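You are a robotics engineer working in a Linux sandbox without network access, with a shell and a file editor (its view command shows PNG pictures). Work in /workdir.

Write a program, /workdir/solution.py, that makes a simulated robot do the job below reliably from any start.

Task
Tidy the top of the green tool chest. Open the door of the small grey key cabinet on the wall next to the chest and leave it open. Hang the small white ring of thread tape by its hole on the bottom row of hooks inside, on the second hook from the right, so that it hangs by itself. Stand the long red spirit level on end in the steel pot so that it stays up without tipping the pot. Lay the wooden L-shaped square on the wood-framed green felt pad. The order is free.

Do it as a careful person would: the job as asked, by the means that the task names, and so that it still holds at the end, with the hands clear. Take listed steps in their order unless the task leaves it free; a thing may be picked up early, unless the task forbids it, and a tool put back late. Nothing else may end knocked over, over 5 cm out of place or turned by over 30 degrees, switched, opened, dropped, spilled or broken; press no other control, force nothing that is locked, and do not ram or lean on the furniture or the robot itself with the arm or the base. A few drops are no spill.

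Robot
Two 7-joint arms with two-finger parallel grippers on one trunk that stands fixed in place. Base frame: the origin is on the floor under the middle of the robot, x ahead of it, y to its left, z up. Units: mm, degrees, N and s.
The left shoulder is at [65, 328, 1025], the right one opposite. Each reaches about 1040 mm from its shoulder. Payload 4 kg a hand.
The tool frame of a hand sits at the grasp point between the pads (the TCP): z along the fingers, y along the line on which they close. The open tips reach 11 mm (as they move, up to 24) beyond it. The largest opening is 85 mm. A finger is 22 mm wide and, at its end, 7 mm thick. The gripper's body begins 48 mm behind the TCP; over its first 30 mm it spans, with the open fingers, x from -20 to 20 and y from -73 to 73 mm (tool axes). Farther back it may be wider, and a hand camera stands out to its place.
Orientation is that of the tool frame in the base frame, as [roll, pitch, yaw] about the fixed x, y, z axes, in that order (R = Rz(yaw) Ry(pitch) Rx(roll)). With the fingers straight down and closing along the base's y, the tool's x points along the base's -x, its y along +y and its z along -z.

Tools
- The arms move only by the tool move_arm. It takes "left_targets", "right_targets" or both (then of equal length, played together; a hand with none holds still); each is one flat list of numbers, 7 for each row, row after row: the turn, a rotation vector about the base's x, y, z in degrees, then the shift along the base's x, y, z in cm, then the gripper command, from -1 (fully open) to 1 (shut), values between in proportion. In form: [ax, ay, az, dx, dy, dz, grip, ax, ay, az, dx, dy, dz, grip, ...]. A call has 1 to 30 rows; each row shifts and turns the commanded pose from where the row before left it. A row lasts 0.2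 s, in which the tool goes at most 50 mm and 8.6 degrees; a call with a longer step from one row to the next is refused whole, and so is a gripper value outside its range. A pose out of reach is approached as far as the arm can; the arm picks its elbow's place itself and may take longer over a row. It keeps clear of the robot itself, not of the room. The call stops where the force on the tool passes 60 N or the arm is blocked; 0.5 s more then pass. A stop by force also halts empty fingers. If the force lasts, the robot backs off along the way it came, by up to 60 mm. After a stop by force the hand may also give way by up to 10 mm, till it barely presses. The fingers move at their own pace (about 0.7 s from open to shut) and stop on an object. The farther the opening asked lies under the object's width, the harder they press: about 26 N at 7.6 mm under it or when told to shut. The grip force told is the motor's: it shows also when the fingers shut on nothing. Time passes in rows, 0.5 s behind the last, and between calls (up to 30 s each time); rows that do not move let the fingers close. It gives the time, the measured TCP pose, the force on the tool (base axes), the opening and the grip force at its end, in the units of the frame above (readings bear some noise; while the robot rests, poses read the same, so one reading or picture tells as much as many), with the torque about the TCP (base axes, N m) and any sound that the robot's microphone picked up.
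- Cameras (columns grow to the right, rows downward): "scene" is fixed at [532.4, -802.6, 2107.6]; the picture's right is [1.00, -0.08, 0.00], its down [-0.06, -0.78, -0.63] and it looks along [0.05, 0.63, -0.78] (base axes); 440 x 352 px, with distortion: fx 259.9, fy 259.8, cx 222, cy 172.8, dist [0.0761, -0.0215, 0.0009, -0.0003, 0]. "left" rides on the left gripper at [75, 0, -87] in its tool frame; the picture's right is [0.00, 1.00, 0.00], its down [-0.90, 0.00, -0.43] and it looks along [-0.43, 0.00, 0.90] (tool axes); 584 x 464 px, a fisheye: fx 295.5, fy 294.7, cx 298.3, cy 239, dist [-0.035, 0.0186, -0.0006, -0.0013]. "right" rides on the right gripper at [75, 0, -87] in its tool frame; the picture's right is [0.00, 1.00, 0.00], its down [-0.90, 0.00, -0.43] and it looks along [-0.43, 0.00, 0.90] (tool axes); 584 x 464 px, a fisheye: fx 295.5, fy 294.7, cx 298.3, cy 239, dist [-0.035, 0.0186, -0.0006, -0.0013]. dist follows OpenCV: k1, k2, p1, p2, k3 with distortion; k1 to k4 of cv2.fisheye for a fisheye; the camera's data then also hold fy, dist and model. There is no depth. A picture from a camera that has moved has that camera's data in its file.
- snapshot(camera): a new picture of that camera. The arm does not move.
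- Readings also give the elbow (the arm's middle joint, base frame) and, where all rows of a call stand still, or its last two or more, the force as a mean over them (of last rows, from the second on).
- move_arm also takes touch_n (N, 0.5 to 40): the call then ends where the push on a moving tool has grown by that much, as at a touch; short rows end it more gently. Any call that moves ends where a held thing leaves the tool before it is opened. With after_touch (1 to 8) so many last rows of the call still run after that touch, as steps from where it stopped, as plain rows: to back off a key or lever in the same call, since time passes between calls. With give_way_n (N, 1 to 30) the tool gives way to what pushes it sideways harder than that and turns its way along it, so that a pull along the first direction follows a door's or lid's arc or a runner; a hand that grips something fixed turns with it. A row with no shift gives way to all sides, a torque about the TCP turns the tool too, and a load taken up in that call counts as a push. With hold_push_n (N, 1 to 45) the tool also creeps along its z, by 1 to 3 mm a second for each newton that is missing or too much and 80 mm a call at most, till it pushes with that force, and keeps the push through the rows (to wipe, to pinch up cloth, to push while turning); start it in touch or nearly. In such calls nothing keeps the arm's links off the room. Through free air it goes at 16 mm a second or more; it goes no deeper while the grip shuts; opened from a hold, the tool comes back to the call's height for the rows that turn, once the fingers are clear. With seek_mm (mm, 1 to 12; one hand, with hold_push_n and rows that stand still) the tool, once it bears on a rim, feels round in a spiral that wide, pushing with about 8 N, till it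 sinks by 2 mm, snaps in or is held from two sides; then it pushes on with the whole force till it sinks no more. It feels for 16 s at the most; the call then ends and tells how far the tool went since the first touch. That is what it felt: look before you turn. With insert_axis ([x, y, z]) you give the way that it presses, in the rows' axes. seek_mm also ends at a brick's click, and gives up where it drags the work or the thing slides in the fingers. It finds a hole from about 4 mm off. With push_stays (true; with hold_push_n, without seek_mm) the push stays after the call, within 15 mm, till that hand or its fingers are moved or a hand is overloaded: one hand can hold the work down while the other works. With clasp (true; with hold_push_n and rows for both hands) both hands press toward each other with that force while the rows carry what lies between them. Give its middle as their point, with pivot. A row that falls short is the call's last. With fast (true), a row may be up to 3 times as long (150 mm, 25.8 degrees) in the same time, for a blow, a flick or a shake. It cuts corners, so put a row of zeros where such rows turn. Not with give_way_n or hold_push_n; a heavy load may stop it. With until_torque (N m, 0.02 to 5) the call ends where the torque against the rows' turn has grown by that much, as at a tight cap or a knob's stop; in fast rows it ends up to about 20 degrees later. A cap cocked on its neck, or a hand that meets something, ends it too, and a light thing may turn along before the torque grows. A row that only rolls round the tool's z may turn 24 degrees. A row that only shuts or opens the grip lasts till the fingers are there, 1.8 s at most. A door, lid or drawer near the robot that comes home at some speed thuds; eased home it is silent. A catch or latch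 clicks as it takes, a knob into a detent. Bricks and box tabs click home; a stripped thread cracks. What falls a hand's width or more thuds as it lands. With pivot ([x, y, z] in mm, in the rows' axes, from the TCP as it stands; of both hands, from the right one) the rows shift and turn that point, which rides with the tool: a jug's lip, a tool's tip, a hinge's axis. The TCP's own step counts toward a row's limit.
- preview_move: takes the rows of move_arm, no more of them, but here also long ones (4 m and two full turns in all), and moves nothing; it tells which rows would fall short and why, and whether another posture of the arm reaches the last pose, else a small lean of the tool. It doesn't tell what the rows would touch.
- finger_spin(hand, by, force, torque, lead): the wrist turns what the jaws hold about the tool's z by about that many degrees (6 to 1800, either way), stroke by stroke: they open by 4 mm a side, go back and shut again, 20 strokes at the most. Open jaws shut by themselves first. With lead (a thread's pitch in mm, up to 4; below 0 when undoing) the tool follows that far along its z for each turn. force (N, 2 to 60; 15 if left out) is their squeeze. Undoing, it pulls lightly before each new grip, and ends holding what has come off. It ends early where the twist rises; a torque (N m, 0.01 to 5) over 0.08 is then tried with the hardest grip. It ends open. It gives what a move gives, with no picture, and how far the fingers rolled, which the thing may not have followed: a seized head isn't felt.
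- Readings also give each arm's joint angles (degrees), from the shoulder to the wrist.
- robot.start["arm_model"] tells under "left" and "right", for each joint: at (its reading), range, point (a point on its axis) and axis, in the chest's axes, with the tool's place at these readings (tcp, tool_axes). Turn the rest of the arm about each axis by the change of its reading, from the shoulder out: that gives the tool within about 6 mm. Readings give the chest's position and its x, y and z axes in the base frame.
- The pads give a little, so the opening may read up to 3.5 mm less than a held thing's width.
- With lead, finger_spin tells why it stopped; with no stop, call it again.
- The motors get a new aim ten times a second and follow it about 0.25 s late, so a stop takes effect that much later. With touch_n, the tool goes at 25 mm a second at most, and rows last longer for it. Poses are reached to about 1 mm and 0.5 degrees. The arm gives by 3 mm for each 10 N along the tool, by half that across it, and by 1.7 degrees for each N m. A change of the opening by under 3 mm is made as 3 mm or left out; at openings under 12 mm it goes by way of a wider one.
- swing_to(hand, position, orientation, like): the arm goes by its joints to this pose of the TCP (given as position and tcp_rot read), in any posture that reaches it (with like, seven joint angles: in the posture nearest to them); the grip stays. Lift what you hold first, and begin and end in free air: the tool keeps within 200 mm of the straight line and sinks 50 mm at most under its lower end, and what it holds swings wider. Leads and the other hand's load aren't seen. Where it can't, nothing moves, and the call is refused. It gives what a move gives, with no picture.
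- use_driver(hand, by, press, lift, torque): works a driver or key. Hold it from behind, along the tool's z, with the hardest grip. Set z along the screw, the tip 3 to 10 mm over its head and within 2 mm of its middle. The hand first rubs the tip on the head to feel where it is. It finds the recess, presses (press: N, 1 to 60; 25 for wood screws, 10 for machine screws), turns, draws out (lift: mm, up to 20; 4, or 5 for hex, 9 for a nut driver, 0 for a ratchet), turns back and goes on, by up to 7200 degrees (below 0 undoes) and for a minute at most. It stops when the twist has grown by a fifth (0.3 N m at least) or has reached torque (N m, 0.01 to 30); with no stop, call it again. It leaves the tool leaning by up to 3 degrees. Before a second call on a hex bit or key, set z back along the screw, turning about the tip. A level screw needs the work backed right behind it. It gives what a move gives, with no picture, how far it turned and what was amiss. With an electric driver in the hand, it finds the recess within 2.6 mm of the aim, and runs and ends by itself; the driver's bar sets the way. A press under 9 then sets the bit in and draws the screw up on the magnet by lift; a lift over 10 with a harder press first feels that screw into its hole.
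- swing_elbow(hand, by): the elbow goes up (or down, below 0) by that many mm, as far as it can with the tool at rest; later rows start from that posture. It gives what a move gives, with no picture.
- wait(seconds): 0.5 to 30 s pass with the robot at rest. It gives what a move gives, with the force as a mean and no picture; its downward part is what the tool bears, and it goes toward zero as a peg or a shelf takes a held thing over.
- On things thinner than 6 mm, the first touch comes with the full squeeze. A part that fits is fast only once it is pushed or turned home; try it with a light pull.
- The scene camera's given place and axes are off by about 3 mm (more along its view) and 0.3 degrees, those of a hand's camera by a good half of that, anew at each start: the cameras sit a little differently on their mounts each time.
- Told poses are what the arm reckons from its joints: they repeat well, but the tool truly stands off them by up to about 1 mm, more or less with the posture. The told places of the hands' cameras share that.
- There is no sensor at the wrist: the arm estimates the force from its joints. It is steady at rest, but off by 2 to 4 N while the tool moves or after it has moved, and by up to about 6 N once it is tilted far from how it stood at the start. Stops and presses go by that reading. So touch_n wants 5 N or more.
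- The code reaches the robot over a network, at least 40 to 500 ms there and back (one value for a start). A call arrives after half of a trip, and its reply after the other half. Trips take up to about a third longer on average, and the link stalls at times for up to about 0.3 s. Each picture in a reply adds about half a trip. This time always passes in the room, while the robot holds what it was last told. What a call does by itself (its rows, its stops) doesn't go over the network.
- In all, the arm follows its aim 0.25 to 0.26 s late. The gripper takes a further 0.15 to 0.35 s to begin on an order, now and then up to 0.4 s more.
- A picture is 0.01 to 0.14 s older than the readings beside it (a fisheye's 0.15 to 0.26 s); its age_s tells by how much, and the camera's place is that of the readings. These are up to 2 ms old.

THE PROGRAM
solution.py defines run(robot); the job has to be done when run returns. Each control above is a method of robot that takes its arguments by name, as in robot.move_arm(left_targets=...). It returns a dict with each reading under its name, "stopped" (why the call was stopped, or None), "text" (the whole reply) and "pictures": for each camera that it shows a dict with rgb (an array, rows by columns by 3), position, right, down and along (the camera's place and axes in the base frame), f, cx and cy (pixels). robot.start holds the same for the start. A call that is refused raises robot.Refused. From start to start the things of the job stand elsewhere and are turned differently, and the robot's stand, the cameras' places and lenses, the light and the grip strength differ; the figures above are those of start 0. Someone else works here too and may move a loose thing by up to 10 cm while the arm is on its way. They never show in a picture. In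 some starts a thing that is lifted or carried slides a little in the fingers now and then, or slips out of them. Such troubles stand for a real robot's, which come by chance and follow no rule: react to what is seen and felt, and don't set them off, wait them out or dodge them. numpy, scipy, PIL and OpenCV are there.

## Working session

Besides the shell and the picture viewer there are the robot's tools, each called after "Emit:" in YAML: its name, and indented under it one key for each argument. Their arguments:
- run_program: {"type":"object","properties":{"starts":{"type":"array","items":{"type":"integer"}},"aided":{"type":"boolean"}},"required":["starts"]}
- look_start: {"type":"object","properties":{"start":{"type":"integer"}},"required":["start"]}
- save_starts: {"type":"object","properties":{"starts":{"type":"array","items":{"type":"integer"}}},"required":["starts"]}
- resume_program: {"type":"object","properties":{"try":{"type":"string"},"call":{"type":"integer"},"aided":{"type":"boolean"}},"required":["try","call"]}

Start 0 reads:
t: 0.0
left_position: [374.0, 335.4, 1129.2]
left_tcp_rot: [-180.0, 0.1, -179.9]
left_wrist_force: [0.0, 0.0, 0.0]
left_torque: [0.0, 0.0, 0.0]
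left_opening: 85.1
left_grip_force: 0.0
left_joint angles: [109.1, -33.3, 66.5, 92.8, 30.8, 100.1, 139.5]
left_elbow: [142.2, 540.0, 1380.0]
right_position: [373.4, -335.5, 1129.1]
right_tcp_rot: [180.0, 0.0, -180.0]
right_wrist_force: [0.0, 0.0, 0.0]
right_torque: [0.0, 0.0, 0.0]
right_opening: 85.1
right_grip_force: 0.1
right_joint angles: [116.8, -42.0, 60.0, 92.8, 37.4, 107.4, 128.2]
right_elbow: [193.0, -574.1, 1340.9]
chest position: [-0.1, -0.1, 1024.9]
chest axes: [[1.0, 0.0, 0.0], [0.0, 1.0, 0.0], [0.0, 0.0, 1.0]]
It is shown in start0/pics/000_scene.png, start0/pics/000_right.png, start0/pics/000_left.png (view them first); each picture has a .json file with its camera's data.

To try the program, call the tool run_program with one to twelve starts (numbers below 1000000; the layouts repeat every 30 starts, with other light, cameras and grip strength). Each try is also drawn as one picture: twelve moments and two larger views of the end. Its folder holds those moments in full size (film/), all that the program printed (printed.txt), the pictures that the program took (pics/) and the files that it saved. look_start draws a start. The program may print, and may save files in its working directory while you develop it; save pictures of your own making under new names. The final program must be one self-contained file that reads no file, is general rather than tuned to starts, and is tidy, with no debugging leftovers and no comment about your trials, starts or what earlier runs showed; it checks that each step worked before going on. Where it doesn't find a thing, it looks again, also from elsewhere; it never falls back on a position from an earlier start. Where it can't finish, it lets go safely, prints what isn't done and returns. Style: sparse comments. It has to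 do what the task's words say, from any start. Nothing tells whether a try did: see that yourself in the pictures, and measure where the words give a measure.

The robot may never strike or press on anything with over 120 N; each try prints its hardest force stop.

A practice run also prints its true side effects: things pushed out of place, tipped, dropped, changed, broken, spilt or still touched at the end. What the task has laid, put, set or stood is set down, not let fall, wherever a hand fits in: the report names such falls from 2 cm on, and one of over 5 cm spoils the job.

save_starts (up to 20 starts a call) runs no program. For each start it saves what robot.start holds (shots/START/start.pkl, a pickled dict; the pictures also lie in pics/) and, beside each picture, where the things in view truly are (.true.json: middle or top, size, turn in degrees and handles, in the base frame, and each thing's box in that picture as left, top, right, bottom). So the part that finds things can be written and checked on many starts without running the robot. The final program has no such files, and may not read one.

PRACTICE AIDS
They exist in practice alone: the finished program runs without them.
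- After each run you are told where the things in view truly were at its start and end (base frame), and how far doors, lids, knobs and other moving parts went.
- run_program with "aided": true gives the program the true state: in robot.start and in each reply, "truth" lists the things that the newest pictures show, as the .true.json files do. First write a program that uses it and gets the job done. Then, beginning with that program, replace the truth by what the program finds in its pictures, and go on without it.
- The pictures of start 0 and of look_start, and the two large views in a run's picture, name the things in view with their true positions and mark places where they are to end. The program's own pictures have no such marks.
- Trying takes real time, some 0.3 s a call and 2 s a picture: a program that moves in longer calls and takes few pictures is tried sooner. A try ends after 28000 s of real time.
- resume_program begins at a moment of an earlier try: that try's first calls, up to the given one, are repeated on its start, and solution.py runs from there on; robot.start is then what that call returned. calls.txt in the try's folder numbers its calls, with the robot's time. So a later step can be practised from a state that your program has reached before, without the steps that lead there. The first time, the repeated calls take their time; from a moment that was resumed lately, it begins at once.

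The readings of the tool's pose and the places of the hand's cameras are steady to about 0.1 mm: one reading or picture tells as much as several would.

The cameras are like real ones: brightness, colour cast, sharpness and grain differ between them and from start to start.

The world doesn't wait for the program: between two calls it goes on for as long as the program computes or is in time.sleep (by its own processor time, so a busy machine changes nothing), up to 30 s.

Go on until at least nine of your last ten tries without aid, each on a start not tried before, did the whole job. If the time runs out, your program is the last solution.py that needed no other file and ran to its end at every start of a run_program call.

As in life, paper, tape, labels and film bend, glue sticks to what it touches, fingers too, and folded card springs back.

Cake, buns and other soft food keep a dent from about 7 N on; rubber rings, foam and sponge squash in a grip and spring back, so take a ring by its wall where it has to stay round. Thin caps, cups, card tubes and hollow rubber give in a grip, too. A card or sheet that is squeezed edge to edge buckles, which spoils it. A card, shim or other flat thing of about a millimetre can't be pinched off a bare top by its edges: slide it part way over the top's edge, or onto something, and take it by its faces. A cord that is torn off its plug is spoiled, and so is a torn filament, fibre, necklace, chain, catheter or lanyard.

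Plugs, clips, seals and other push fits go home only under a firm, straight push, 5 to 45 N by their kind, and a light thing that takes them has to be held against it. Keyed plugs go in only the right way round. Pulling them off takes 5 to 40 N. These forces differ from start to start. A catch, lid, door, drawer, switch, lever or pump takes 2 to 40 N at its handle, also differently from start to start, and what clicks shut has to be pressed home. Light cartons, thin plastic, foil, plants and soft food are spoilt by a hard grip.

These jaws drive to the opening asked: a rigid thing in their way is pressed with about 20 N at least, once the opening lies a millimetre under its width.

```bash
cd /workdir; ls -laR . | head -50; cat start0/pics/*.json | head -150; nproc; free -g; python3 -V
```

```text
.:
total 16
drwxr-xr-x  4 agent agent 4096 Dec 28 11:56 .
drwxr-xr-x 22 root  root  4096 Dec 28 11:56 ..
drwxr-xr-x  2 agent agent 4096 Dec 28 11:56 pics
drwxr-xr-x  3 agent agent 4096 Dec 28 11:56 start0

./pics:
total 8
drwxr-xr-x 2 agent agent 4096 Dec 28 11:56 .
drwxr-xr-x 4 agent agent 4096 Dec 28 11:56 ..

./start0:
total 12
drwxr-xr-x 3 agent agent 4096 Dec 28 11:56 .
drwxr-xr-x 4 agent agent 4096 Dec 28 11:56 ..
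drwxr-xr-x 2 agent agent 4096 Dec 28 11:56 pics

./start0/pics:
total 980
drwxr-xr-x 2 agent agent   4096 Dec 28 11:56 .
drwxr-xr-x 3 agent agent   4096 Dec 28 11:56 ..
-rw-r--r-- 1 agent agent    270 Jan  1  1970 000_left.json
-rw-r--r-- 1 agent agent 389902 Jan  1  1970 000_left.png
-rw-r--r-- 1 agent agent    270 Jan  1  1970 000_right.json
-rw-r--r-- 1 agent agent 339774 Jan  1  1970 000_right.png
-rw-r--r-- 1 agent agent    276 Jan  1  1970 000_scene.json
-rw-r--r-- 1 agent agent 246163 Jan  1  1970 000_scene.png
{"position": [298.2, 335.1, 1217.8], "right": [0.0013, 1.0, 0.0007], "down": [0.9022, -0.0015, 0.4314], "along": [0.4314, 0.0002, -0.9022], "f": 295.5, "cx": 298.3, "cy": 239.0, "fy": 294.7, "dist": [-0.035, 0.0186, -0.0006, -0.0013], "model": "fisheye", "age_s": 0.175}{"position": [297.4, -335.5, 1217.5], "right": [0.0016, 1.0, 0.0018], "down": [0.9026, -0.0022, 0.4305], "along": [0.4305, 0.001, -0.9026], "f": 295.5, "cx": 298.3, "cy": 239.0, "fy": 294.7, "dist": [-0.035, 0.0186, -0.0006, -0.0013], "model": "fisheye", "age_s": 0.194}{"position": [532.4, -802.6, 2107.6], "right": [0.9972, -0.0754, 0.0], "down": [-0.0587, -0.7759, -0.6281], "along": [0.0474, 0.6263, -0.7781], "f": 259.9, "cx": 222.0, "cy": 172.8, "fy": 259.8, "dist": [0.0761, -0.0215, 0.0009, -0.0003, 0], "model": "radial", "age_s": 0.067}2
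               total        used        free      shared  buff/cache   available
Mem:               3           0           3           0           0           3
Swap:              0           0           0
Python 3.13.15
```

View /workdir/start0/pics/000_scene.png

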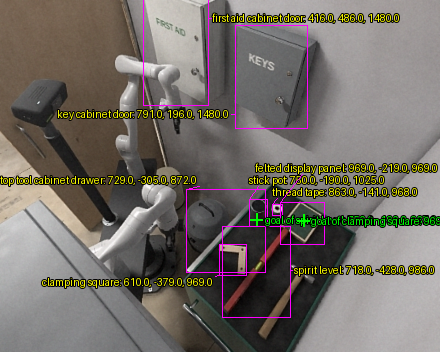

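View /workdir/start0/pics/000_right.png

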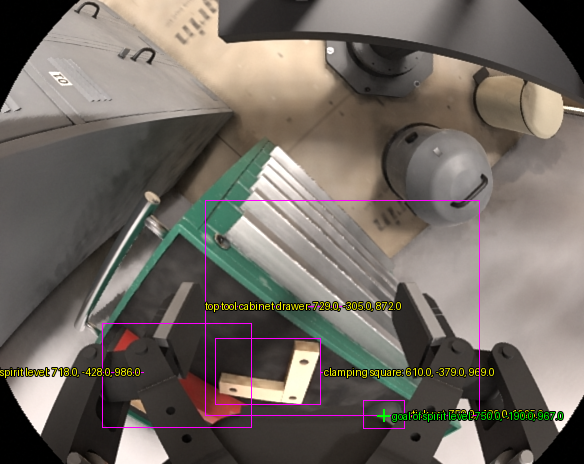

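View /workdir/start0/pics/000_left.png

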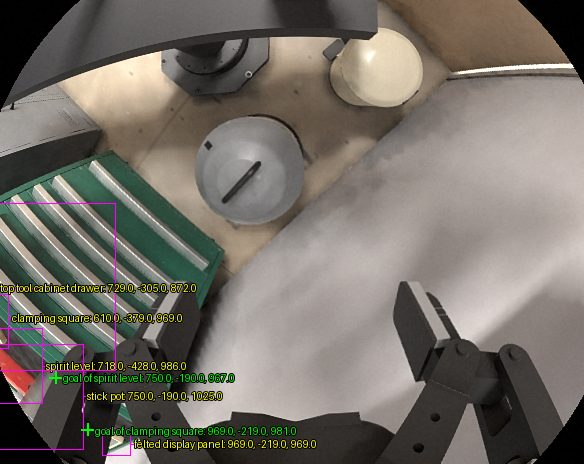

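Emit:
save_starts:
  starts: [0,1,2,3,4,5,6,7,8,9,10,11,12,13,14,15,16,17,18,19]

```text
shots/0: start.pkl, pics/000_scene.true.json, pics/000_right.true.json, pics/000_left.true.json
shots/1: start.pkl, pics/000_scene.true.json, pics/000_right.true.json, pics/000_left.true.json
shots/2: start.pkl, pics/000_scene.true.json, pics/000_right.true.json, pics/000_left.true.json
shots/3: start.pkl, pics/000_scene.true.json, pics/000_right.true.json, pics/000_left.true.json
shots/4: start.pkl, pics/000_scene.true.json, pics/000_right.true.json, pics/000_left.true.json
shots/5: start.pkl, pics/000_scene.true.json, pics/000_right.true.json, pics/000_left.true.json
shots/6: start.pkl, pics/000_scene.true.json, pics/000_right.true.json, pics/000_left.true.json
shots/7: start.pkl, pics/000_scene.true.json, pics/000_right.true.json, pics/000_left.true.json
shots/8: start.pkl, pics/000_scene.true.json, pics/000_right.true.json, pics/000_left.true.json
shots/9: start.pkl, pics/000_scene.true.json, pics/000_right.true.json, pics/000_left.true.json
shots/10: start.pkl, pics/000_scene.true.json, pics/000_right.true.json, pics/000_left.true.json
shots/11: start.pkl, pics/000_scene.true.json, pics/000_right.true.json, pics/000_left.true.json
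shots/12: start.pkl, pics/000_scene.true.json, pics/000_right.true.json, pics/000_left.true.json
shots/13: start.pkl, pics/000_scene.true.json, pics/000_right.true.json, pics/000_left.true.json
shots/14: start.pkl, pics/000_scene.true.json, pics/000_right.true.json, pics/000_left.true.json
shots/15: start.pkl, pics/000_scene.true.json, pics/000_right.true.json, pics/000_left.true.json
shots/16: start.pkl, pics/000_scene.true.json, pics/000_right.true.json, pics/000_left.true.json
shots/17: start.pkl, pics/000_scene.true.json, pics/000_right.true.json, pics/000_left.true.json
shots/18: start.pkl, pics/000_scene.true.json, pics/000_right.true.json, pics/000_left.true.json
shots/19: start.pkl, pics/000_scene.true.json, pics/000_right.true.json, pics/000_left.true.json
```

Emit:
look_start:
  start: 1

```text
t: 0.0
left_position: [373.8, 335.0, 1129.5]
left_tcp_rot: [180.0, 0.1, 179.9]
left_wrist_force: [0.0, 0.0, 0.0]
left_torque: [0.0, 0.0, 0.0]
left_opening: 85.3
left_grip_force: 0.0
left_joint angles: [-109.2, -21.1, -77.1, 89.8, -20.7, 94.7, -148.7]
left_elbow: [102.1, 178.1, 1415.0]
right_position: [373.7, -335.5, 1129.1]
right_tcp_rot: [-180.0, 0.0, -180.0]
right_wrist_force: [0.0, 0.0, 0.0]
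right_torque: [0.0, 0.0, 0.0]
right_opening: 85.3
right_grip_force: 0.0
right_joint angles: [87.0, 13.8, 108.6, 93.0, -13.1, 91.5, -158.2]
right_elbow: [78.9, -224.9, 1432.2]
chest position: [-0.0, 0.1, 1024.8]
chest axes: [[1.0, 0.0, 0.0], [0.0, 1.0, 0.0], [0.0, 0.0, 1.0]]
pictures: runs/002_start1/pics/000_scene.png, runs/002_start1/pics/000_right.png, runs/002_start1/pics/000_left.png
```

Emit:
save_starts:
  starts: [20,21,22,23,24,25,26,27,28,29]

```text
shots/20: start.pkl, pics/000_scene.true.json, pics/000_right.true.json, pics/000_left.true.json
shots/21: start.pkl, pics/000_scene.true.json, pics/000_right.true.json, pics/000_left.true.json
shots/22: start.pkl, pics/000_scene.true.json, pics/000_right.true.json, pics/000_left.true.json
shots/23: start.pkl, pics/000_scene.true.json, pics/000_right.true.json, pics/000_left.true.json
shots/24: start.pkl, pics/000_scene.true.json, pics/000_right.true.json, pics/000_left.true.json
shots/25: start.pkl, pics/000_scene.true.json, pics/000_right.true.json, pics/000_left.true.json
shots/26: start.pkl, pics/000_scene.true.json, pics/000_right.true.json, pics/000_left.true.json
shots/27: start.pkl, pics/000_scene.true.json, pics/000_right.true.json, pics/000_left.true.json
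shots/28: start.pkl, pics/000_scene.true.json, pics/000_right.true.json, pics/000_left.true.json
shots/29: start.pkl, pics/000_scene.true.json, pics/000_right.true.json, pics/000_left.true.json
```

```bash
cd /workdir; ls -R shots/0 runs; cat shots/0/pics/000_scene.true.json; echo; python3 -c "
import pickle
d=pickle.load(open('shots/0/start.pkl','rb'))
for k,v in d.items():
    if k=='pictures':
        for c,p in v.items(): print(c,{a:(b if a!='rgb' else b.shape) for a,b in p.items()})
    else: print(k,repr(v))
"; pip list 2>/dev/null
```

```text
runs:
002_start1

runs/002_start1:
pics

runs/002_start1/pics:
000_left.json
000_left.png
000_right.json
000_right.png
000_scene.json
000_scene.png

shots/0:
pics
start.pkl

shots/0/pics:
000_left.json
000_left.png
000_left.true.json
000_right.json
000_right.png
000_right.true.json
000_scene.json
000_scene.png
000_scene.true.json
{"time_s": 0.0, "things": [{"name": "key cabinet door", "centre": [791.0, 196.0, 1480.0], "handles": [[841.0, 100.0, 1444.0]], "moves": "turns", "axis": [0.0, 0.0, -1.0], "pivot": [680.0, 296.0, 1480.0], "now": 0.0, "shut_open": [0.0, 105.0], "box": [235, 25, 307, 128]}, {"name": "thread tape", "centre": [863.0, -141.0, 968.0], "size": [54.0, 54.0, 16.0], "yaw": 45.0, "tilt": 0, "foot_top_z": [960.0, 976.0], "box": [272, 204, 282, 215]}, {"name": "spirit level", "centre": [718.0, -428.0, 986.0], "size": [450.0, 22.0, 52.0], "yaw": 45.0, "tilt": 0, "foot_top_z": [960.0, 1012.0], "box": [222, 226, 290, 317]}, {"name": "stick pot", "centre": [750.0, -190.0, 1025.0], "size": [70.0, 67.0, 130.0], "yaw": 99.0, "tilt": 0, "foot_top_z": [960.0, 1090.0], "box": [249, 199, 267, 226]}, {"name": "clamping square", "centre": [610.0, -379.0, 969.0], "size": [120.0, 120.0, 18.0], "yaw": 170.0, "tilt": 0, "foot_top_z":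 [960.0, 978.0], "box": [219, 244, 246, 275]}, {"name": "felted display panel", "centre": [969.0, -219.0, 969.0], "size": [180.0, 130.0, 18.0], "yaw": 45.0, "tilt": 0, "foot_top_z": [960.0, 978.0], "box": [280, 202, 324, 244]}, {"name": "first aid cabinet door", "centre": [416.0, 486.0, 1480.0], "handles": [[488.0, 369.0, 1434.0]], "moves": "turns", "axis": [0.0, 0.0, -1.0], "pivot": [284.0, 607.0, 1480.0], "now": 0.0, "shut_open": [0.0, 105.0], "box": [143, -9, 208, 105]}, {"name": "top tool cabinet drawer", "centre": [729.0, -305.0, 872.0], "handles": [[614.0, -190.0, 912.0]], "moves": "slides", "axis": [-0.71, 0.71, 0.0], "now": 0.0, "shut_open": [0.0, 375.0], "box": [186, 189, 265, 272]}]}
stopped None
text 't: 0.0\nleft_position: [374.0, 335.4, 1129.2]\nleft_tcp_rot: [-180.0, 0.1, -179.9]\nleft_wrist_force: [0.0, 0.0, 0.0]\nleft_torque: [0.0, 0.0, 0.0]\nleft_opening: 85.1\nleft_grip_force: 0.0\nleft_joint angles: [109.1, -33.3, 66.5, 92.8, 30.8, 100.1, 139.5]\nleft_elbow: [142.2, 540.0, 1380.0]\nright_position: [373.4, -335.5, 1129.1]\nright_tcp_rot: [180.0, 0.0, -180.0]\nright_wrist_force: [0.0, 0.0, 0.0]\nright_torque: [0.0, 0.0, 0.0]\nright_opening: 85.1\nright_grip_force: 0.1\nright_joint angles: [116.8, -42.0, 60.0, 92.8, 37.4, 107.4, 128.2]\nright_elbow: [193.0, -574.1, 1340.9]\nchest position: [-0.1, -0.1, 1024.9]\nchest axes: [[1.0, 0.0, 0.0], [0.0, 1.0, 0.0], [0.0, 0.0, 1.0]]'
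t 0.0
left_position [374.0, 335.4, 1129.2]
left_tcp_rot [-180.0, 0.1, -179.9]
left_wrist_force [0.0, 0.0, 0.0]
left_torque [0.0, 0.0, 0.0]
left_opening 85.1
left_grip_force 0.0
left_joint angles [109.1, -33.3, 66.5, 92.8, 30.8, 100.1, 139.5]
left_elbow [142.2, 540.0, 1380.0]
right_position [373.4, -335.5, 1129.1]
right_tcp_rot [180.0, 0.0, -180.0]
right_wrist_force [0.0, 0.0, 0.0]
right_torque [0.0, 0.0, 0.0]
right_opening 85.1
right_grip_force 0.1
right_joint angles [116.8, -42.0, 60.0, 92.8, 37.4, 107.4, 128.2]
right_elbow [193.0, -574.1, 1340.9]
chest position [-0.1, -0.1, 1024.9]
chest axes [[1.0, 0.0, 0.0], [0.0, 1.0, 0.0], [0.0, 0.0, 1.0]]
scene {'position': array([ 532.4, -802.6, 2107.6]), 'right': array([ 0.9972, -0.0754,  0.    ]), 'down': array([-0.0587, -0.7759, -0.6281]), 'along': array([ 0.0474,  0.6263, -0.7781]), 'f': 259.9, 'cx': 222.0, 'cy': 172.8, 'fy': 259.8, 'dist': array([ 0.0761, -0.0215,  0.0009, -0.0003,  0.    ]), 'model': 'radial', 'age_s': 0.067, 'rgb': (352, 440, 3)}
right {'position': array([ 297.4, -335.5, 1217.5]), 'right': array([0.0016, 1.    , 0.0018]), 'down': array([ 0.9026, -0.0022,  0.4305]), 'along': array([ 0.4305,  0.001 , -0.9026]), 'f': 295.5, 'cx': 298.3, 'cy': 239.0, 'fy': 294.7, 'dist': array([-0.035 ,  0.0186, -0.0006, -0.0013]), 'model': 'fisheye', 'age_s': 0.194, 'rgb': (464, 584, 3)}
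left {'position': array([ 298.2,  335.1, 1217.8]), 'right': array([1.3e-03, 1.0e+00, 7.0e-04]), 'down': array([ 0.9022, -0.0015,  0.4314]), 'along': array([ 4.314e-01,  2.000e-04, -9.022e-01]), 'f': 295.5, 'cx': 298.3, 'cy': 239.0, 'fy': 294.7, 'dist': array([-0.035 ,  0.0186, -0.0006, -0.0013]), 'model': 'fisheye', 'age_s': 0.175, 'rgb': (464, 584, 3)}
arm_model {'left': {'at': [109.07, -33.26, 66.55, 92.81, 30.76, 100.13, 139.47], 'range': [[-175.0, 175.0], [-126.0, 126.0], [-175.0, 175.0], [2.0, 145.0], [-175.0, 175.0], [-117.0, 117.0], [-175.0, 175.0]], 'point': [[60.0, 330.0, -128.4], [65.1, 328.2, 0.0], [108.8, 435.2, 175.9], [142.5, 540.4, 355.1], [294.5, 403.5, 395.2], [373.7, 335.7, 413.9], [373.8, 335.5, 246.5]], 'axis': [[0.0, 0.0, -1.0], [0.9451, -0.3267, 0.0], [0.1791, 0.5183, 0.8362], [0.6268, 0.5951, -0.5031], [0.7487, -0.6389, 0.177], [0.6491, 0.7607, 0.0003], [0.001, -0.0005, -1.0]], 'slides': [False, False, False, False, False, False, False], 'tcp': [373.9, 335.4, 104.4], 'tool_axes': [[-1.0, -0.0009, -0.001], [-0.0009, 1.0, -0.0005], [0.001, -0.0005, -1.0]]}, 'right': {'at': [116.84, -42.02, 59.97, 92.77, 37.38, 107.35, 128.18], 'range': [[-175.0, 175.0], [-126.0, 126.0], [-175.0, 175.0], [2.0, 145.0], [-175.0, 175.0], [-117.0, 117.0], [-175.0, 175.0]], 'point': [[60.0, -330.0, -128.4], [64.8, -327.6, 0.0], [134.1, -450.4, 156.3], [192.9, -573.8, 316.3], [311.1, -415.1, 382.2], [373.4, -335.5, 413.9], [373.3, -335.3, 246.4]], 'axis': [[0.0, 0.0, 1.0], [-0.8923, -0.4514, 0.0], [-0.3022, 0.5973, -0.7429], [-0.7369, 0.3481, 0.5795], [-0.5894, -0.7506, -0.2987], [-0.7865, 0.6176, 0.0002], [-0.0001, -0.0004, 1.0]], 'slides': [False, False, False, False, False, False, False], 'tcp': [373.3, -335.3, 104.4], 'tool_axes': [[-1.0, -0.0007, -0.0001], [-0.0007, 1.0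, 0.0004], [0.0001, 0.0004, -1.0]]}}
```

```bash
cd /workdir; cat > summ.py <<'E'
import json,pickle,numpy as np
for s in range(30):
    T={}
    for c in ['scene','left','right']:
        for t in json.load(open(f'shots/{s}/pics/000_{c}.true.json'))['things']: T.setdefault(t['name'],t)
    d=pickle.load(open(f'shots/{s}/start.pkl','rb'))
    p=d['pictures']['scene']
    print('==',s,'cam',p['position'],p['along'],p['f'],p['rgb'].shape, d['pictures']['left']['f'],d['pictures']['left']['rgb'].shape,d['left_position'],d['right_position'],d['chest position'])
    for n,t in T.items():
        if 'pivot' in t: print('   ',n,t['centre'],t['handles'],t['pivot'],t['axis'])
        elif 'size' in t: print('   ',n,t['centre'],t['size'],t['yaw'],t['tilt'])
        else: print('   ',n,t['centre'],t.get('axis'))
E
python3 summ.py | head -140; python3 -c "import cv2,scipy,numpy;print(cv2.__version__,scipy.__version__,numpy.__version__)"; python3 -c "import matplotlib" ; python3 -c "import torch"; which gcc g++
```

```text
== 0 cam [ 532.4 -802.6 2107.6] [ 0.0474  0.6263 -0.7781] 259.9 (352, 440, 3) 295.5 (464, 584, 3) [374.0, 335.4, 1129.2] [373.4, -335.5, 1129.1] [-0.1, -0.1, 1024.9]
    key cabinet door [791.0, 196.0, 1480.0] [[841.0, 100.0, 1444.0]] [680.0, 296.0, 1480.0] [0.0, 0.0, -1.0]
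    thread tape [863.0, -141.0, 968.0] [54.0, 54.0, 16.0] 45.0 0
    spirit level [718.0, -428.0, 986.0] [450.0, 22.0, 52.0] 45.0 0
    stick pot [750.0, -190.0, 1025.0] [70.0, 67.0, 130.0] 99.0 0
    clamping square [610.0, -379.0, 969.0] [120.0, 120.0, 18.0] 170.0 0
    felted display panel [969.0, -219.0, 969.0] [180.0, 130.0, 18.0] 45.0 0
    first aid cabinet door [416.0, 486.0, 1480.0] [[488.0, 369.0, 1434.0]] [284.0, 607.0, 1480.0] [0.0, 0.0, -1.0]
    top tool cabinet drawer [729.0, -305.0, 872.0] [-0.71, 0.71, 0.0]
== 1 cam [ 157.5  597.8 2117.6] [ 0.4835 -0.5117 -0.7103] 473.3 (352, 440, 3) 295.5 (464, 584, 3) [373.8, 335.0, 1129.5] [373.7, -335.5, 1129.1] [-0.0, 0.1, 1024.8]
    key cabinet door [791.0, 337.0, 1480.0] [[841.0, 242.0, 1444.0]] [680.0, 438.0, 1480.0] [0.0, 0.0, -1.0]
    thread tape [863.0, 0.0, 968.0] [54.0, 54.0, 16.0] 45.0 0
    spirit level [718.0, -286.0, 986.0] [450.0, 22.0, 52.0] 45.0 0
    stick pot [772.0, -51.0, 1025.0] [70.0, 67.0, 130.0] 97.0 0
    clamping square [534.0, -312.0, 969.0] [120.0, 120.0, 18.0] 71.0 0
    felted display panel [991.0, -212.0, 969.0] [180.0, 130.0, 18.0] -105.0 0
    top left locker door [196.0, -550.0, 1357.0] [[93.0, -585.0, 1338.0]] [281.0, -454.0, 1358.0] [0.0, 0.0, -1.0]
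== 2 cam [ 395.6 -289.  2349.6] [ 0.127   0.3448 -0.9301] 286.8 (352, 440, 3) 295.5 (464, 584, 3) [373.8, 335.2, 1129.6] [373.2, -335.4, 1129.2] [-0.1, 0.0, 1024.8]
    key cabinet door [791.0, 337.0, 1480.0] [[841.0, 242.0, 1444.0]] [680.0, 438.0, 1480.0] [0.0, 0.0, -1.0]
    thread tape [863.0, 0.0, 968.0] [54.0, 54.0, 16.0] 45.0 0
    spirit level [718.0, -286.0, 986.0] [450.0, 22.0, 52.0] 45.0 0
    stick pot [788.0, -79.0, 1025.0] [70.0, 67.0, 130.0] -64.0 0
    clamping square [668.0, -177.0, 969.0] [120.0, 120.0, 18.0] 159.0 0
    felted display panel [1001.0, -137.0, 969.0] [180.0, 130.0, 18.0] -134.0 0
    top left locker door [196.0, -550.0, 1357.0] [[93.0, -585.0, 1338.0]] [281.0, -454.0, 1358.0] [0.0, 0.0, -1.0]
== 3 cam [-7.0000e-01 -7.0610e+02  2.0062e+03] [ 0.4904  0.6239 -0.6085] 325.5 (352, 440, 3) 295.5 (464, 584, 3) [373.6, 336.2, 1129.7] [373.7, -334.5, 1128.9] [-0.1, -0.2, 1024.9]
    key cabinet door [791.0, 196.0, 1480.0] [[841.0, 100.0, 1444.0]] [680.0, 296.0, 1480.0] [0.0, 0.0, -1.0]
    spirit level [718.0, -428.0, 986.0] [450.0, 22.0, 52.0] 45.0 0
    stick pot [770.0, -185.0, 1025.0] [70.0, 67.0, 130.0] -130.0 0
    clamping square [685.0, -279.0, 969.0] [120.0, 120.0, 18.0] -56.0 0
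    felted display panel [1013.0, -263.0, 969.0] [180.0, 130.0, 18.0] -37.0 0
    first aid cabinet door [416.0, 486.0, 1480.0] [[488.0, 369.0, 1434.0]] [284.0, 607.0, 1480.0] [0.0, 0.0, -1.0]
    top tool cabinet drawer [729.0, -305.0, 872.0] [-0.71, 0.71, 0.0]
== 4 cam [ -15.4 -629.9 2263.5] [ 0.4342  0.2744 -0.858 ] 284.2 (352, 440, 3) 295.5 (464, 584, 3) [373.7, 335.3, 1129.6] [374.0, -334.9, 1129.5] [-0.1, 0.2, 1024.9]
    key cabinet door [898.0, -321.0, 1480.0] [[866.0, -424.0, 1444.0]] [890.0, -171.0, 1480.0] [0.0, 0.0, -1.0]
    thread tape [710.0, -610.0, 968.0] [54.0, 54.0, 16.0] 0.0 0
    spirit level [405.0, -710.0, 986.0] [450.0, 22.0, 52.0] 0.0 0
    stick pot [606.0, -560.0, 1025.0] [70.0, 67.0, 130.0] 47.0 0
    clamping square [299.0, -590.0, 969.0] [120.0, 120.0, 18.0] 179.0 0
    felted display panel [730.0, -740.0, 969.0] [180.0, 130.0, 18.0] 0.0 0
    top tool cabinet drawer [500.0, -631.0, 872.0] [0.0, 1.0, 0.0]
    back room door [508.0, 747.0, 1028.0] [[128.0, 797.0, 1030.0], [135.0, 657.0, 1030.0]] [968.0, 744.0, 0.0] [0.0, 0.0, 1.0]
== 5 cam [ 156.4  603.9 2014.6] [ 0.4644 -0.6834 -0.5633] 473.3 (352, 440, 3) 295.5 (464, 584, 3) [373.8, 335.4, 1128.9] [373.5, -335.4, 1129.3] [0.0, -0.1, 1024.8]
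    key cabinet door [791.0, 196.0, 1480.0] [[841.0, 100.0, 1444.0]] [680.0, 296.0, 1480.0] [0.0, 0.0, -1.0]
    thread tape [863.0, -141.0, 968.0] [54.0, 54.0, 16.0] 45.0 0
    spirit level [718.0, -428.0, 986.0] [450.0, 22.0, 52.0] 45.0 0
    stick pot [781.0, -229.0, 1025.0] [70.0, 67.0, 130.0] 85.0 0
    clamping square [586.0, -407.0, 969.0] [120.0, 120.0, 18.0] 57.0 0
    felted display panel [989.0, -318.0, 969.0] [180.0, 130.0, 18.0] -149.0 0
    first aid cabinet door [416.0, 486.0, 1480.0] [[488.0, 369.0, 1434.0]] [284.0, 607.0, 1480.0] [0.0, 0.0, -1.0]
    top tool cabinet drawer [729.0, -305.0, 872.0] [-0.71, 0.71, 0.0]
== 6 cam [-220.8 -513.  2227.7] [ 0.6021  0.2009 -0.7727] 330.8 (352, 440, 3) 295.5 (464, 584, 3) [373.5, 335.6, 1129.8] [374.1, -335.6, 1129.1] [0.2, -0.0, 1024.6]
    key cabinet door [848.0, -371.0, 1480.0] [[816.0, -474.0, 1444.0]] [840.0, -221.0, 1480.0] [0.0, 0.0, -1.0]
    thread tape [660.0, -660.0, 968.0] [54.0, 54.0, 16.0] 0.0 0
    spirit level [355.0, -760.0, 986.0] [450.0, 22.0, 52.0] 0.0 0
    stick pot [580.0, -673.0, 1025.0] [70.0, 67.0, 130.0] 83.0 0
    clamping square [355.0, -641.0, 969.0] [120.0, 120.0, 18.0] 179.0 0
    felted display panel [680.0, -790.0, 969.0] [180.0, 130.0, 18.0] 0.0 0
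    back room door [458.0, 697.0, 1028.0] [[78.0, 747.0, 1030.0], [85.0, 607.0, 1030.0]] [918.0, 694.0, 0.0] [0.0, 0.0, 1.0]
    top tool cabinet drawer [450.0, -681.0, 872.0] [0.0, 1.0, 0.0]
== 7 cam [-446.6  558.9 2099.9] [ 0.7931 -0.0502 -0.607 ] 473.3 (352, 440, 3) 295.5 (464, 584, 3) [373.5, 335.4, 1129.1] [374.0, -335.6, 1129.6] [-0.1, -0.1, 1024.7]
    key cabinet door [321.0, 798.0, 1480.0] [[424.0, 766.0, 1444.0]] [171.0, 790.0, 1480.0] [0.0, 0.0, -1.0]
    thread tape [610.0, 610.0, 968.0] [54.0, 54.0, 16.0] 90.0 0
    spirit level [710.0, 305.0, 986.0] [450.0, 22.0, 52.0] 90.0 0
    stick pot [632.0, 467.0, 1025.0] [70.0, 67.0, 130.0] -176.0 0
    clamping square [586.0, 339.0, 969.0] [120.0, 120.0, 18.0] -69.0 0
    felted display panel [831.0, 623.0, 969.0] [180.0, 130.0, 18.0] 70.0 0
    top left locker door [528.0, -251.0, 1357.0] [[480.0, -348.0, 1338.0]] [520.0, -122.0, 1358.0] [0.0, 0.0, -1.0]
    top middle locker door [528.0, -551.0, 1357.0] [[480.0, -648.0, 1338.0]] [520.0, -422.0, 1358.0] [0.0, 0.0, -1.0]
    top tool cabinet drawer [631.0, 400.0, 872.0] [-1.0, 0.0, 0.0]
    second tool cabinet drawer [631.0, 400.0, 779.0] [-1.0, 0.0, 0.0]
== 8 cam [ 129.5  757.7 1904.5] [ 0.4618 -0.7577 -0.4611] 473.3 (352, 440, 3) 295.5 (464, 584, 3) [373.5, 335.0, 1129.3] [373.9, -335.3, 1129.2] [-0.1, -0.1, 1024.8]
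    key cabinet door [791.0, 267.0, 1480.0] [[841.0, 171.0, 1444.0]] [680.0, 367.0, 1480.0] [0.0, 0.0, -1.0]
    thread tape [863.0, -71.0, 968.0] [54.0, 54.0, 16.0] 45.0 0
    spirit level [718.0, -357.0, 986.0] [450.0, 22.0, 52.0] 45.0 0
    stick pot [760.0, -93.0, 1025.0] [70.0, 67.0, 130.0] -60.0 0
    clamping square [612.0, -285.0, 969.0] [120.0, 120.0, 18.0] 34.0 0
    felted display panel [969.0, -148.0, 969.0] [180.0, 130.0, 18.0] 45.0 0
    top left locker door [196.0, -621.0, 1357.0] [[93.0, -656.0, 1338.0]] [281.0, -525.0, 1358.0] [0.0, 0.0, -1.0]
    first aid cabinet door [416.0, 557.0, 1480.0] [[488.0, 440.0, 1434.0]] [284.0, 678.0, 1480.0] [0.0, 0.0, -1.0]
== 9 cam [ 429.4 -474.7 2337.1] [ 0.0987  0.3685 -0.9244] 284.2 (352, 440, 3) 295.5 (464, 584, 3) [373.6, 335.6, 1129.1] [373.4, -335.7, 1129.4] [0.2, 0.0, 1024.6]
    key cabinet door [791.0, 196.0, 1480.0] [[841.0, 100.0, 1444.0]] [680.0, 296.0, 1480.0] [0.0, 0.0, -1.0]
    thread tape [863.0, -141.0, 968.0] [54.0, 54.0, 16.0] 45.0 0
    spirit level [718.0, -428.0, 986.0] [450.0, 22.0, 52.0] 45.0 0
    stick pot [747.0, -163.0, 1025.0] [70.0, 67.0, 130.0] -35.0 0
    clamping square [625.0, -335.0, 969.0] [120.0, 120.0, 18.0] 146.0 0
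    felted display panel [987.0, -331.0, 969.0] [180.0, 130.0, 18.0] -38.0 0
    first aid cabinet door [416.0, 486.0, 1480.0] [[488.0, 369.0, 1434.0]] [284.0, 607.0, 1480.0] [0.0, 0.0, -1.0]
    top tool cabinet drawer [729.0, -305.0, 872.0] [-0.71, 0.71, 0.0]
== 10 cam [ 402.6 -708.4 2125.1] [ 0.1793  0.6917 -0.6996] 340.3 (352, 440, 3) 295.5 (464, 584, 3) [374.3, 335.6, 1129.5] [374.3, -336.2, 1129.0] [0.1, 0.2, 1024.9]
    key cabinet door [791.0, 337.0, 1480.0] [[841.0, 242.0, 1444.0]] [680.0, 438.0, 1480.0] [0.0, 0.0, -1.0]
    thread tape [863.0, 0.0, 968.0] [54.0, 54.0, 16.0] 45.0 0
    spirit level [718.0, -286.0, 986.0] [450.0, 22.0, 52.0] 45.0 0
    stick pot [767.0, -47.0, 1025.0] [70.0, 67.0, 130.0] 8.0 0
    clamping square [660.0, -178.0, 969.0] [120.0, 120.0, 18.0] 129.0 0
    felted display panel [979.0, -190.0, 969.0] [180.0, 130.0, 18.0] -116.0 0
    top left locker door [196.0, -550.0, 1357.0] [[93.0, -585.0, 1338.0]] [281.0, -454.0, 1358.0] [0.0, 0.0, -1.0]
== 11 cam [ -50.4  836.8 2284.7] [ 0.4543 -0.5401 -0.7085] 473.3 (352, 440, 3) 295.5 (464, 584, 3) [373.0, 335.4, 1129.6] [373.9, -335.1, 1129.5] [0.1, -0.1, 1024.9]
    key cabinet door [791.0, 337.0, 1480.0] [[841.0, 242.0, 1444.0]] [680.0, 438.0, 1480.0] [0.0, 0.0, -1.0]
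    thread tape [863.0, 0.0, 968.0] [54.0, 54.0, 16.0] 45.0 0
    spirit level [718.0, -286.0, 986.0] [450.0, 22.0, 52.0] 45.0 0
    stick pot [666.0, -130.0, 1025.0] [70.0, 67.0, 130.0] -139.0 0
    clamping square [549.0, -293.0, 969.0] [120.0, 120.0, 18.0] 128.0 0
    felted display panel [993.0, -229.0, 969.0] [180.0, 130.0, 18.0] -147.0 0
    top left locker door [196.0, -550.0, 1357.0] [[93.0, -585.0, 1338.0]] [281.0, -454.0, 1358.0] [0.0, 0.0, -1.0]
== 12 cam [   3.2  642.6 1963.3] [ 0.5646 -0.5413 -0.6231] 345.3 (352, 440, 3) 295.5 (464, 584, 3) [373.9, 334.9, 1129.5] [374.0, -335.5, 1129.4] [0.1, -0.1, 1024.7]
    key cabinet door [791.0, 337.0, 1480.0] [[841.0, 242.0, 1444.0]] [680.0, 438.0, 1480.0] [0.0, 0.0, -1.0]
    thread tape [863.0, 0.0, 968.0] [54.0, 54.0, 16.0] 45.0 0
    spirit level [718.0, -286.0, 986.0] [450.0, 22.0, 52.0] 45.0 0
    stick pot [655.0, -115.0, 1025.0] [70.0, 67.0, 130.0] -1.0 0
    clamping square [556.0, -256.0, 969.0] [120.0, 120.0, 18.0] -39.0 0
    felted display panel [992.0, -199.0, 969.0] [180.0, 130.0, 18.0] -106.0 0
    top left locker door [196.0, -550.0, 1357.0] [[93.0, -585.0, 1338.0]] [281.0, -454.0, 1358.0] [0.0, 0.0, -1.0]
== 13 cam [ 358.1 -720.9 2137. ] [ 0.2133  0.6491 -0.7302] 319.8 (352, 440, 3) 295.5 (464, 584, 3) [374.2, 335.4, 1129.1] [374.0, -335.4, 1129.2] [0.1, 0.1, 1024.9]
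    key cabinet door [791.0, 267.0, 1480.0] [[841.0, 171.0, 1444.0]] [680.0, 367.0, 1480.0] [0.0, 0.0, -1.0]
    thread tape [863.0, -71.0, 968.0] [54.0, 54.0, 16.0] 45.0 0
    spirit level [692.0, -345.0, 986.0] [450.0, 22.0, 52.0] -134.0 0
    stick pot [791.0, -122.0, 1025.0] [70.0, 67.0, 130.0] 87.0 0
    clamping square [629.0, -253.0, 969.0] [120.0, 120.0, 18.0] 75.0 0
    felted display panel [991.0, -305.0, 969.0] [180.0, 130.0, 18.0] -133.0 0
    top left locker door [196.0, -621.0, 1357.0] [[93.0, -656.0, 1338.0]] [281.0, -525.0, 1358.0] [0.0, 0.0, -1.0]
    first aid cabinet door [416.0, 557.0, 1480.0] [[488.0, 440.0, 1434.0]] [284.0, 678.0, 1480.0] [0.0, 0.0, -1.0]
== 14 cam [ 187.9 -566.7 2161.9] [ 0.3517  0.5596 -0.7504] 311.2 (352, 440, 3) 295.5 (464, 584, 3) [374.0, 335.2, 1129.4] [373.5, -335.5, 1129.2] [-0.0, 0.1, 1024.7]
    key cabinet door [791.0, 267.0, 1480.0] [[841.0, 171.0, 1444.0]] [680.0, 367.0, 1480.0] [0.0, 0.0, -1.0]
    thread tape [863.0, -71.0, 968.0] [54.0, 54.0, 16.0] 45.0 0
    spirit level [718.0, -357.0, 986.0] [450.0, 22.0, 52.0] 45.0 0
    stick pot [796.0, -144.0, 1025.0] [70.0, 67.0, 130.0] -165.0 0
    clamping square [672.0, -210.0, 969.0] [120.0, 120.0, 18.0] -51.0 0
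    felted display panel [963.0, -308.0, 969.0] [180.0, 130.0, 18.0] -50.0 0
    top left locker door [196.0, -621.0, 1357.0] [[93.0, -656.0, 1338.0]] [281.0, -525.0, 1358.0] [0.0, 0.0, -1.0]
    first aid cabinet door [416.0, 557.0, 1480.0] [[488.0, 440.0, 1434.0]] [284.0, 678.0, 1480.0] [0.0, 0.0, -1.0]
== 15 cam [ 271.6 -641.3 2177.3] [ 0.2215  0.5351 -0.8153] 261.1 (352, 440, 3) 295.5 (464, 584, 3) [373.9, 335.2, 1129.3] [373.5, -335.5, 1129.0] [-0.1, -0.1, 1024.8]
    key cabinet door [791.0, 196.0, 1480.0] [[841.0, 100.0, 1444.0]] [680.0, 296.0, 1480.0] [0.0, 0.0, -1.0]
    thread tape [863.0, -141.0, 968.0] [54.0, 54.0, 16.0] 45.0 0
    spirit level [718.0, -428.0, 986.0] [450.0, 22.0, 52.0] 45.0 0
    stick pot [781.0, -218.0, 1025.0] [70.0, 67.0, 130.0] 172.0 0
    clamping square [653.0, -299.0, 969.0] [120.0, 120.0, 18.0] 133.0 0
    felted display panel [969.0, -219.0, 969.0] [180.0, 130.0, 18.0] 45.0 0
    first aid cabinet door [416.0, 486.0, 1480.0] [[488.0, 369.0, 1434.0]] [284.0, 607.0, 1480.0] [0.0, 0.0, -1.0]
    top tool cabinet drawer [729.0, -305.0, 872.0] [-0.71, 0.71, 0.0]
4.12.0 1.16.1 2.3.5Traceback (most recent call last):
  File "<string>", line 1, in <module>
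    import matplotlib
ModuleNotFoundError: No module named 'matplotlib'
Traceback (most recent call last):
  File "<string>", line 1, in <module>
    import torch
ModuleNotFoundError: No module named 'torch'
which: no gcc in (/usr/local/sbin:/usr/local/bin:/usr/sbin:/usr/bin:/sbin:/bin)
which: no g++ in (/usr/local/sbin:/usr/local/bin:/usr/sbin:/usr/bin:/sbin:/bin)
```

```bash
cd /workdir; python3 -c "
import cv2,numpy as np,pickle
for k in range(3):
  ims=[]
  for s in range(k*12,k*12+12):
    if s<30:
      im=pickle.load(open(f'shots/{s}/start.pkl','rb'))['pictures']['scene']['rgb'][:,:,::-1].copy()
      im=cv2.resize(im,(440,352))
      cv2.putText(im,str(s),(5,20),0,0.7,(0,255,255),2)
    else: im=np.zeros_like(im)
    ims.append(im)
  cv2.imwrite(f'pics/m{k}.png',np.vstack([np.hstack(ims[i*4:i*4+4]) for i in range(3)]))
"
```

```text
(no output)
```

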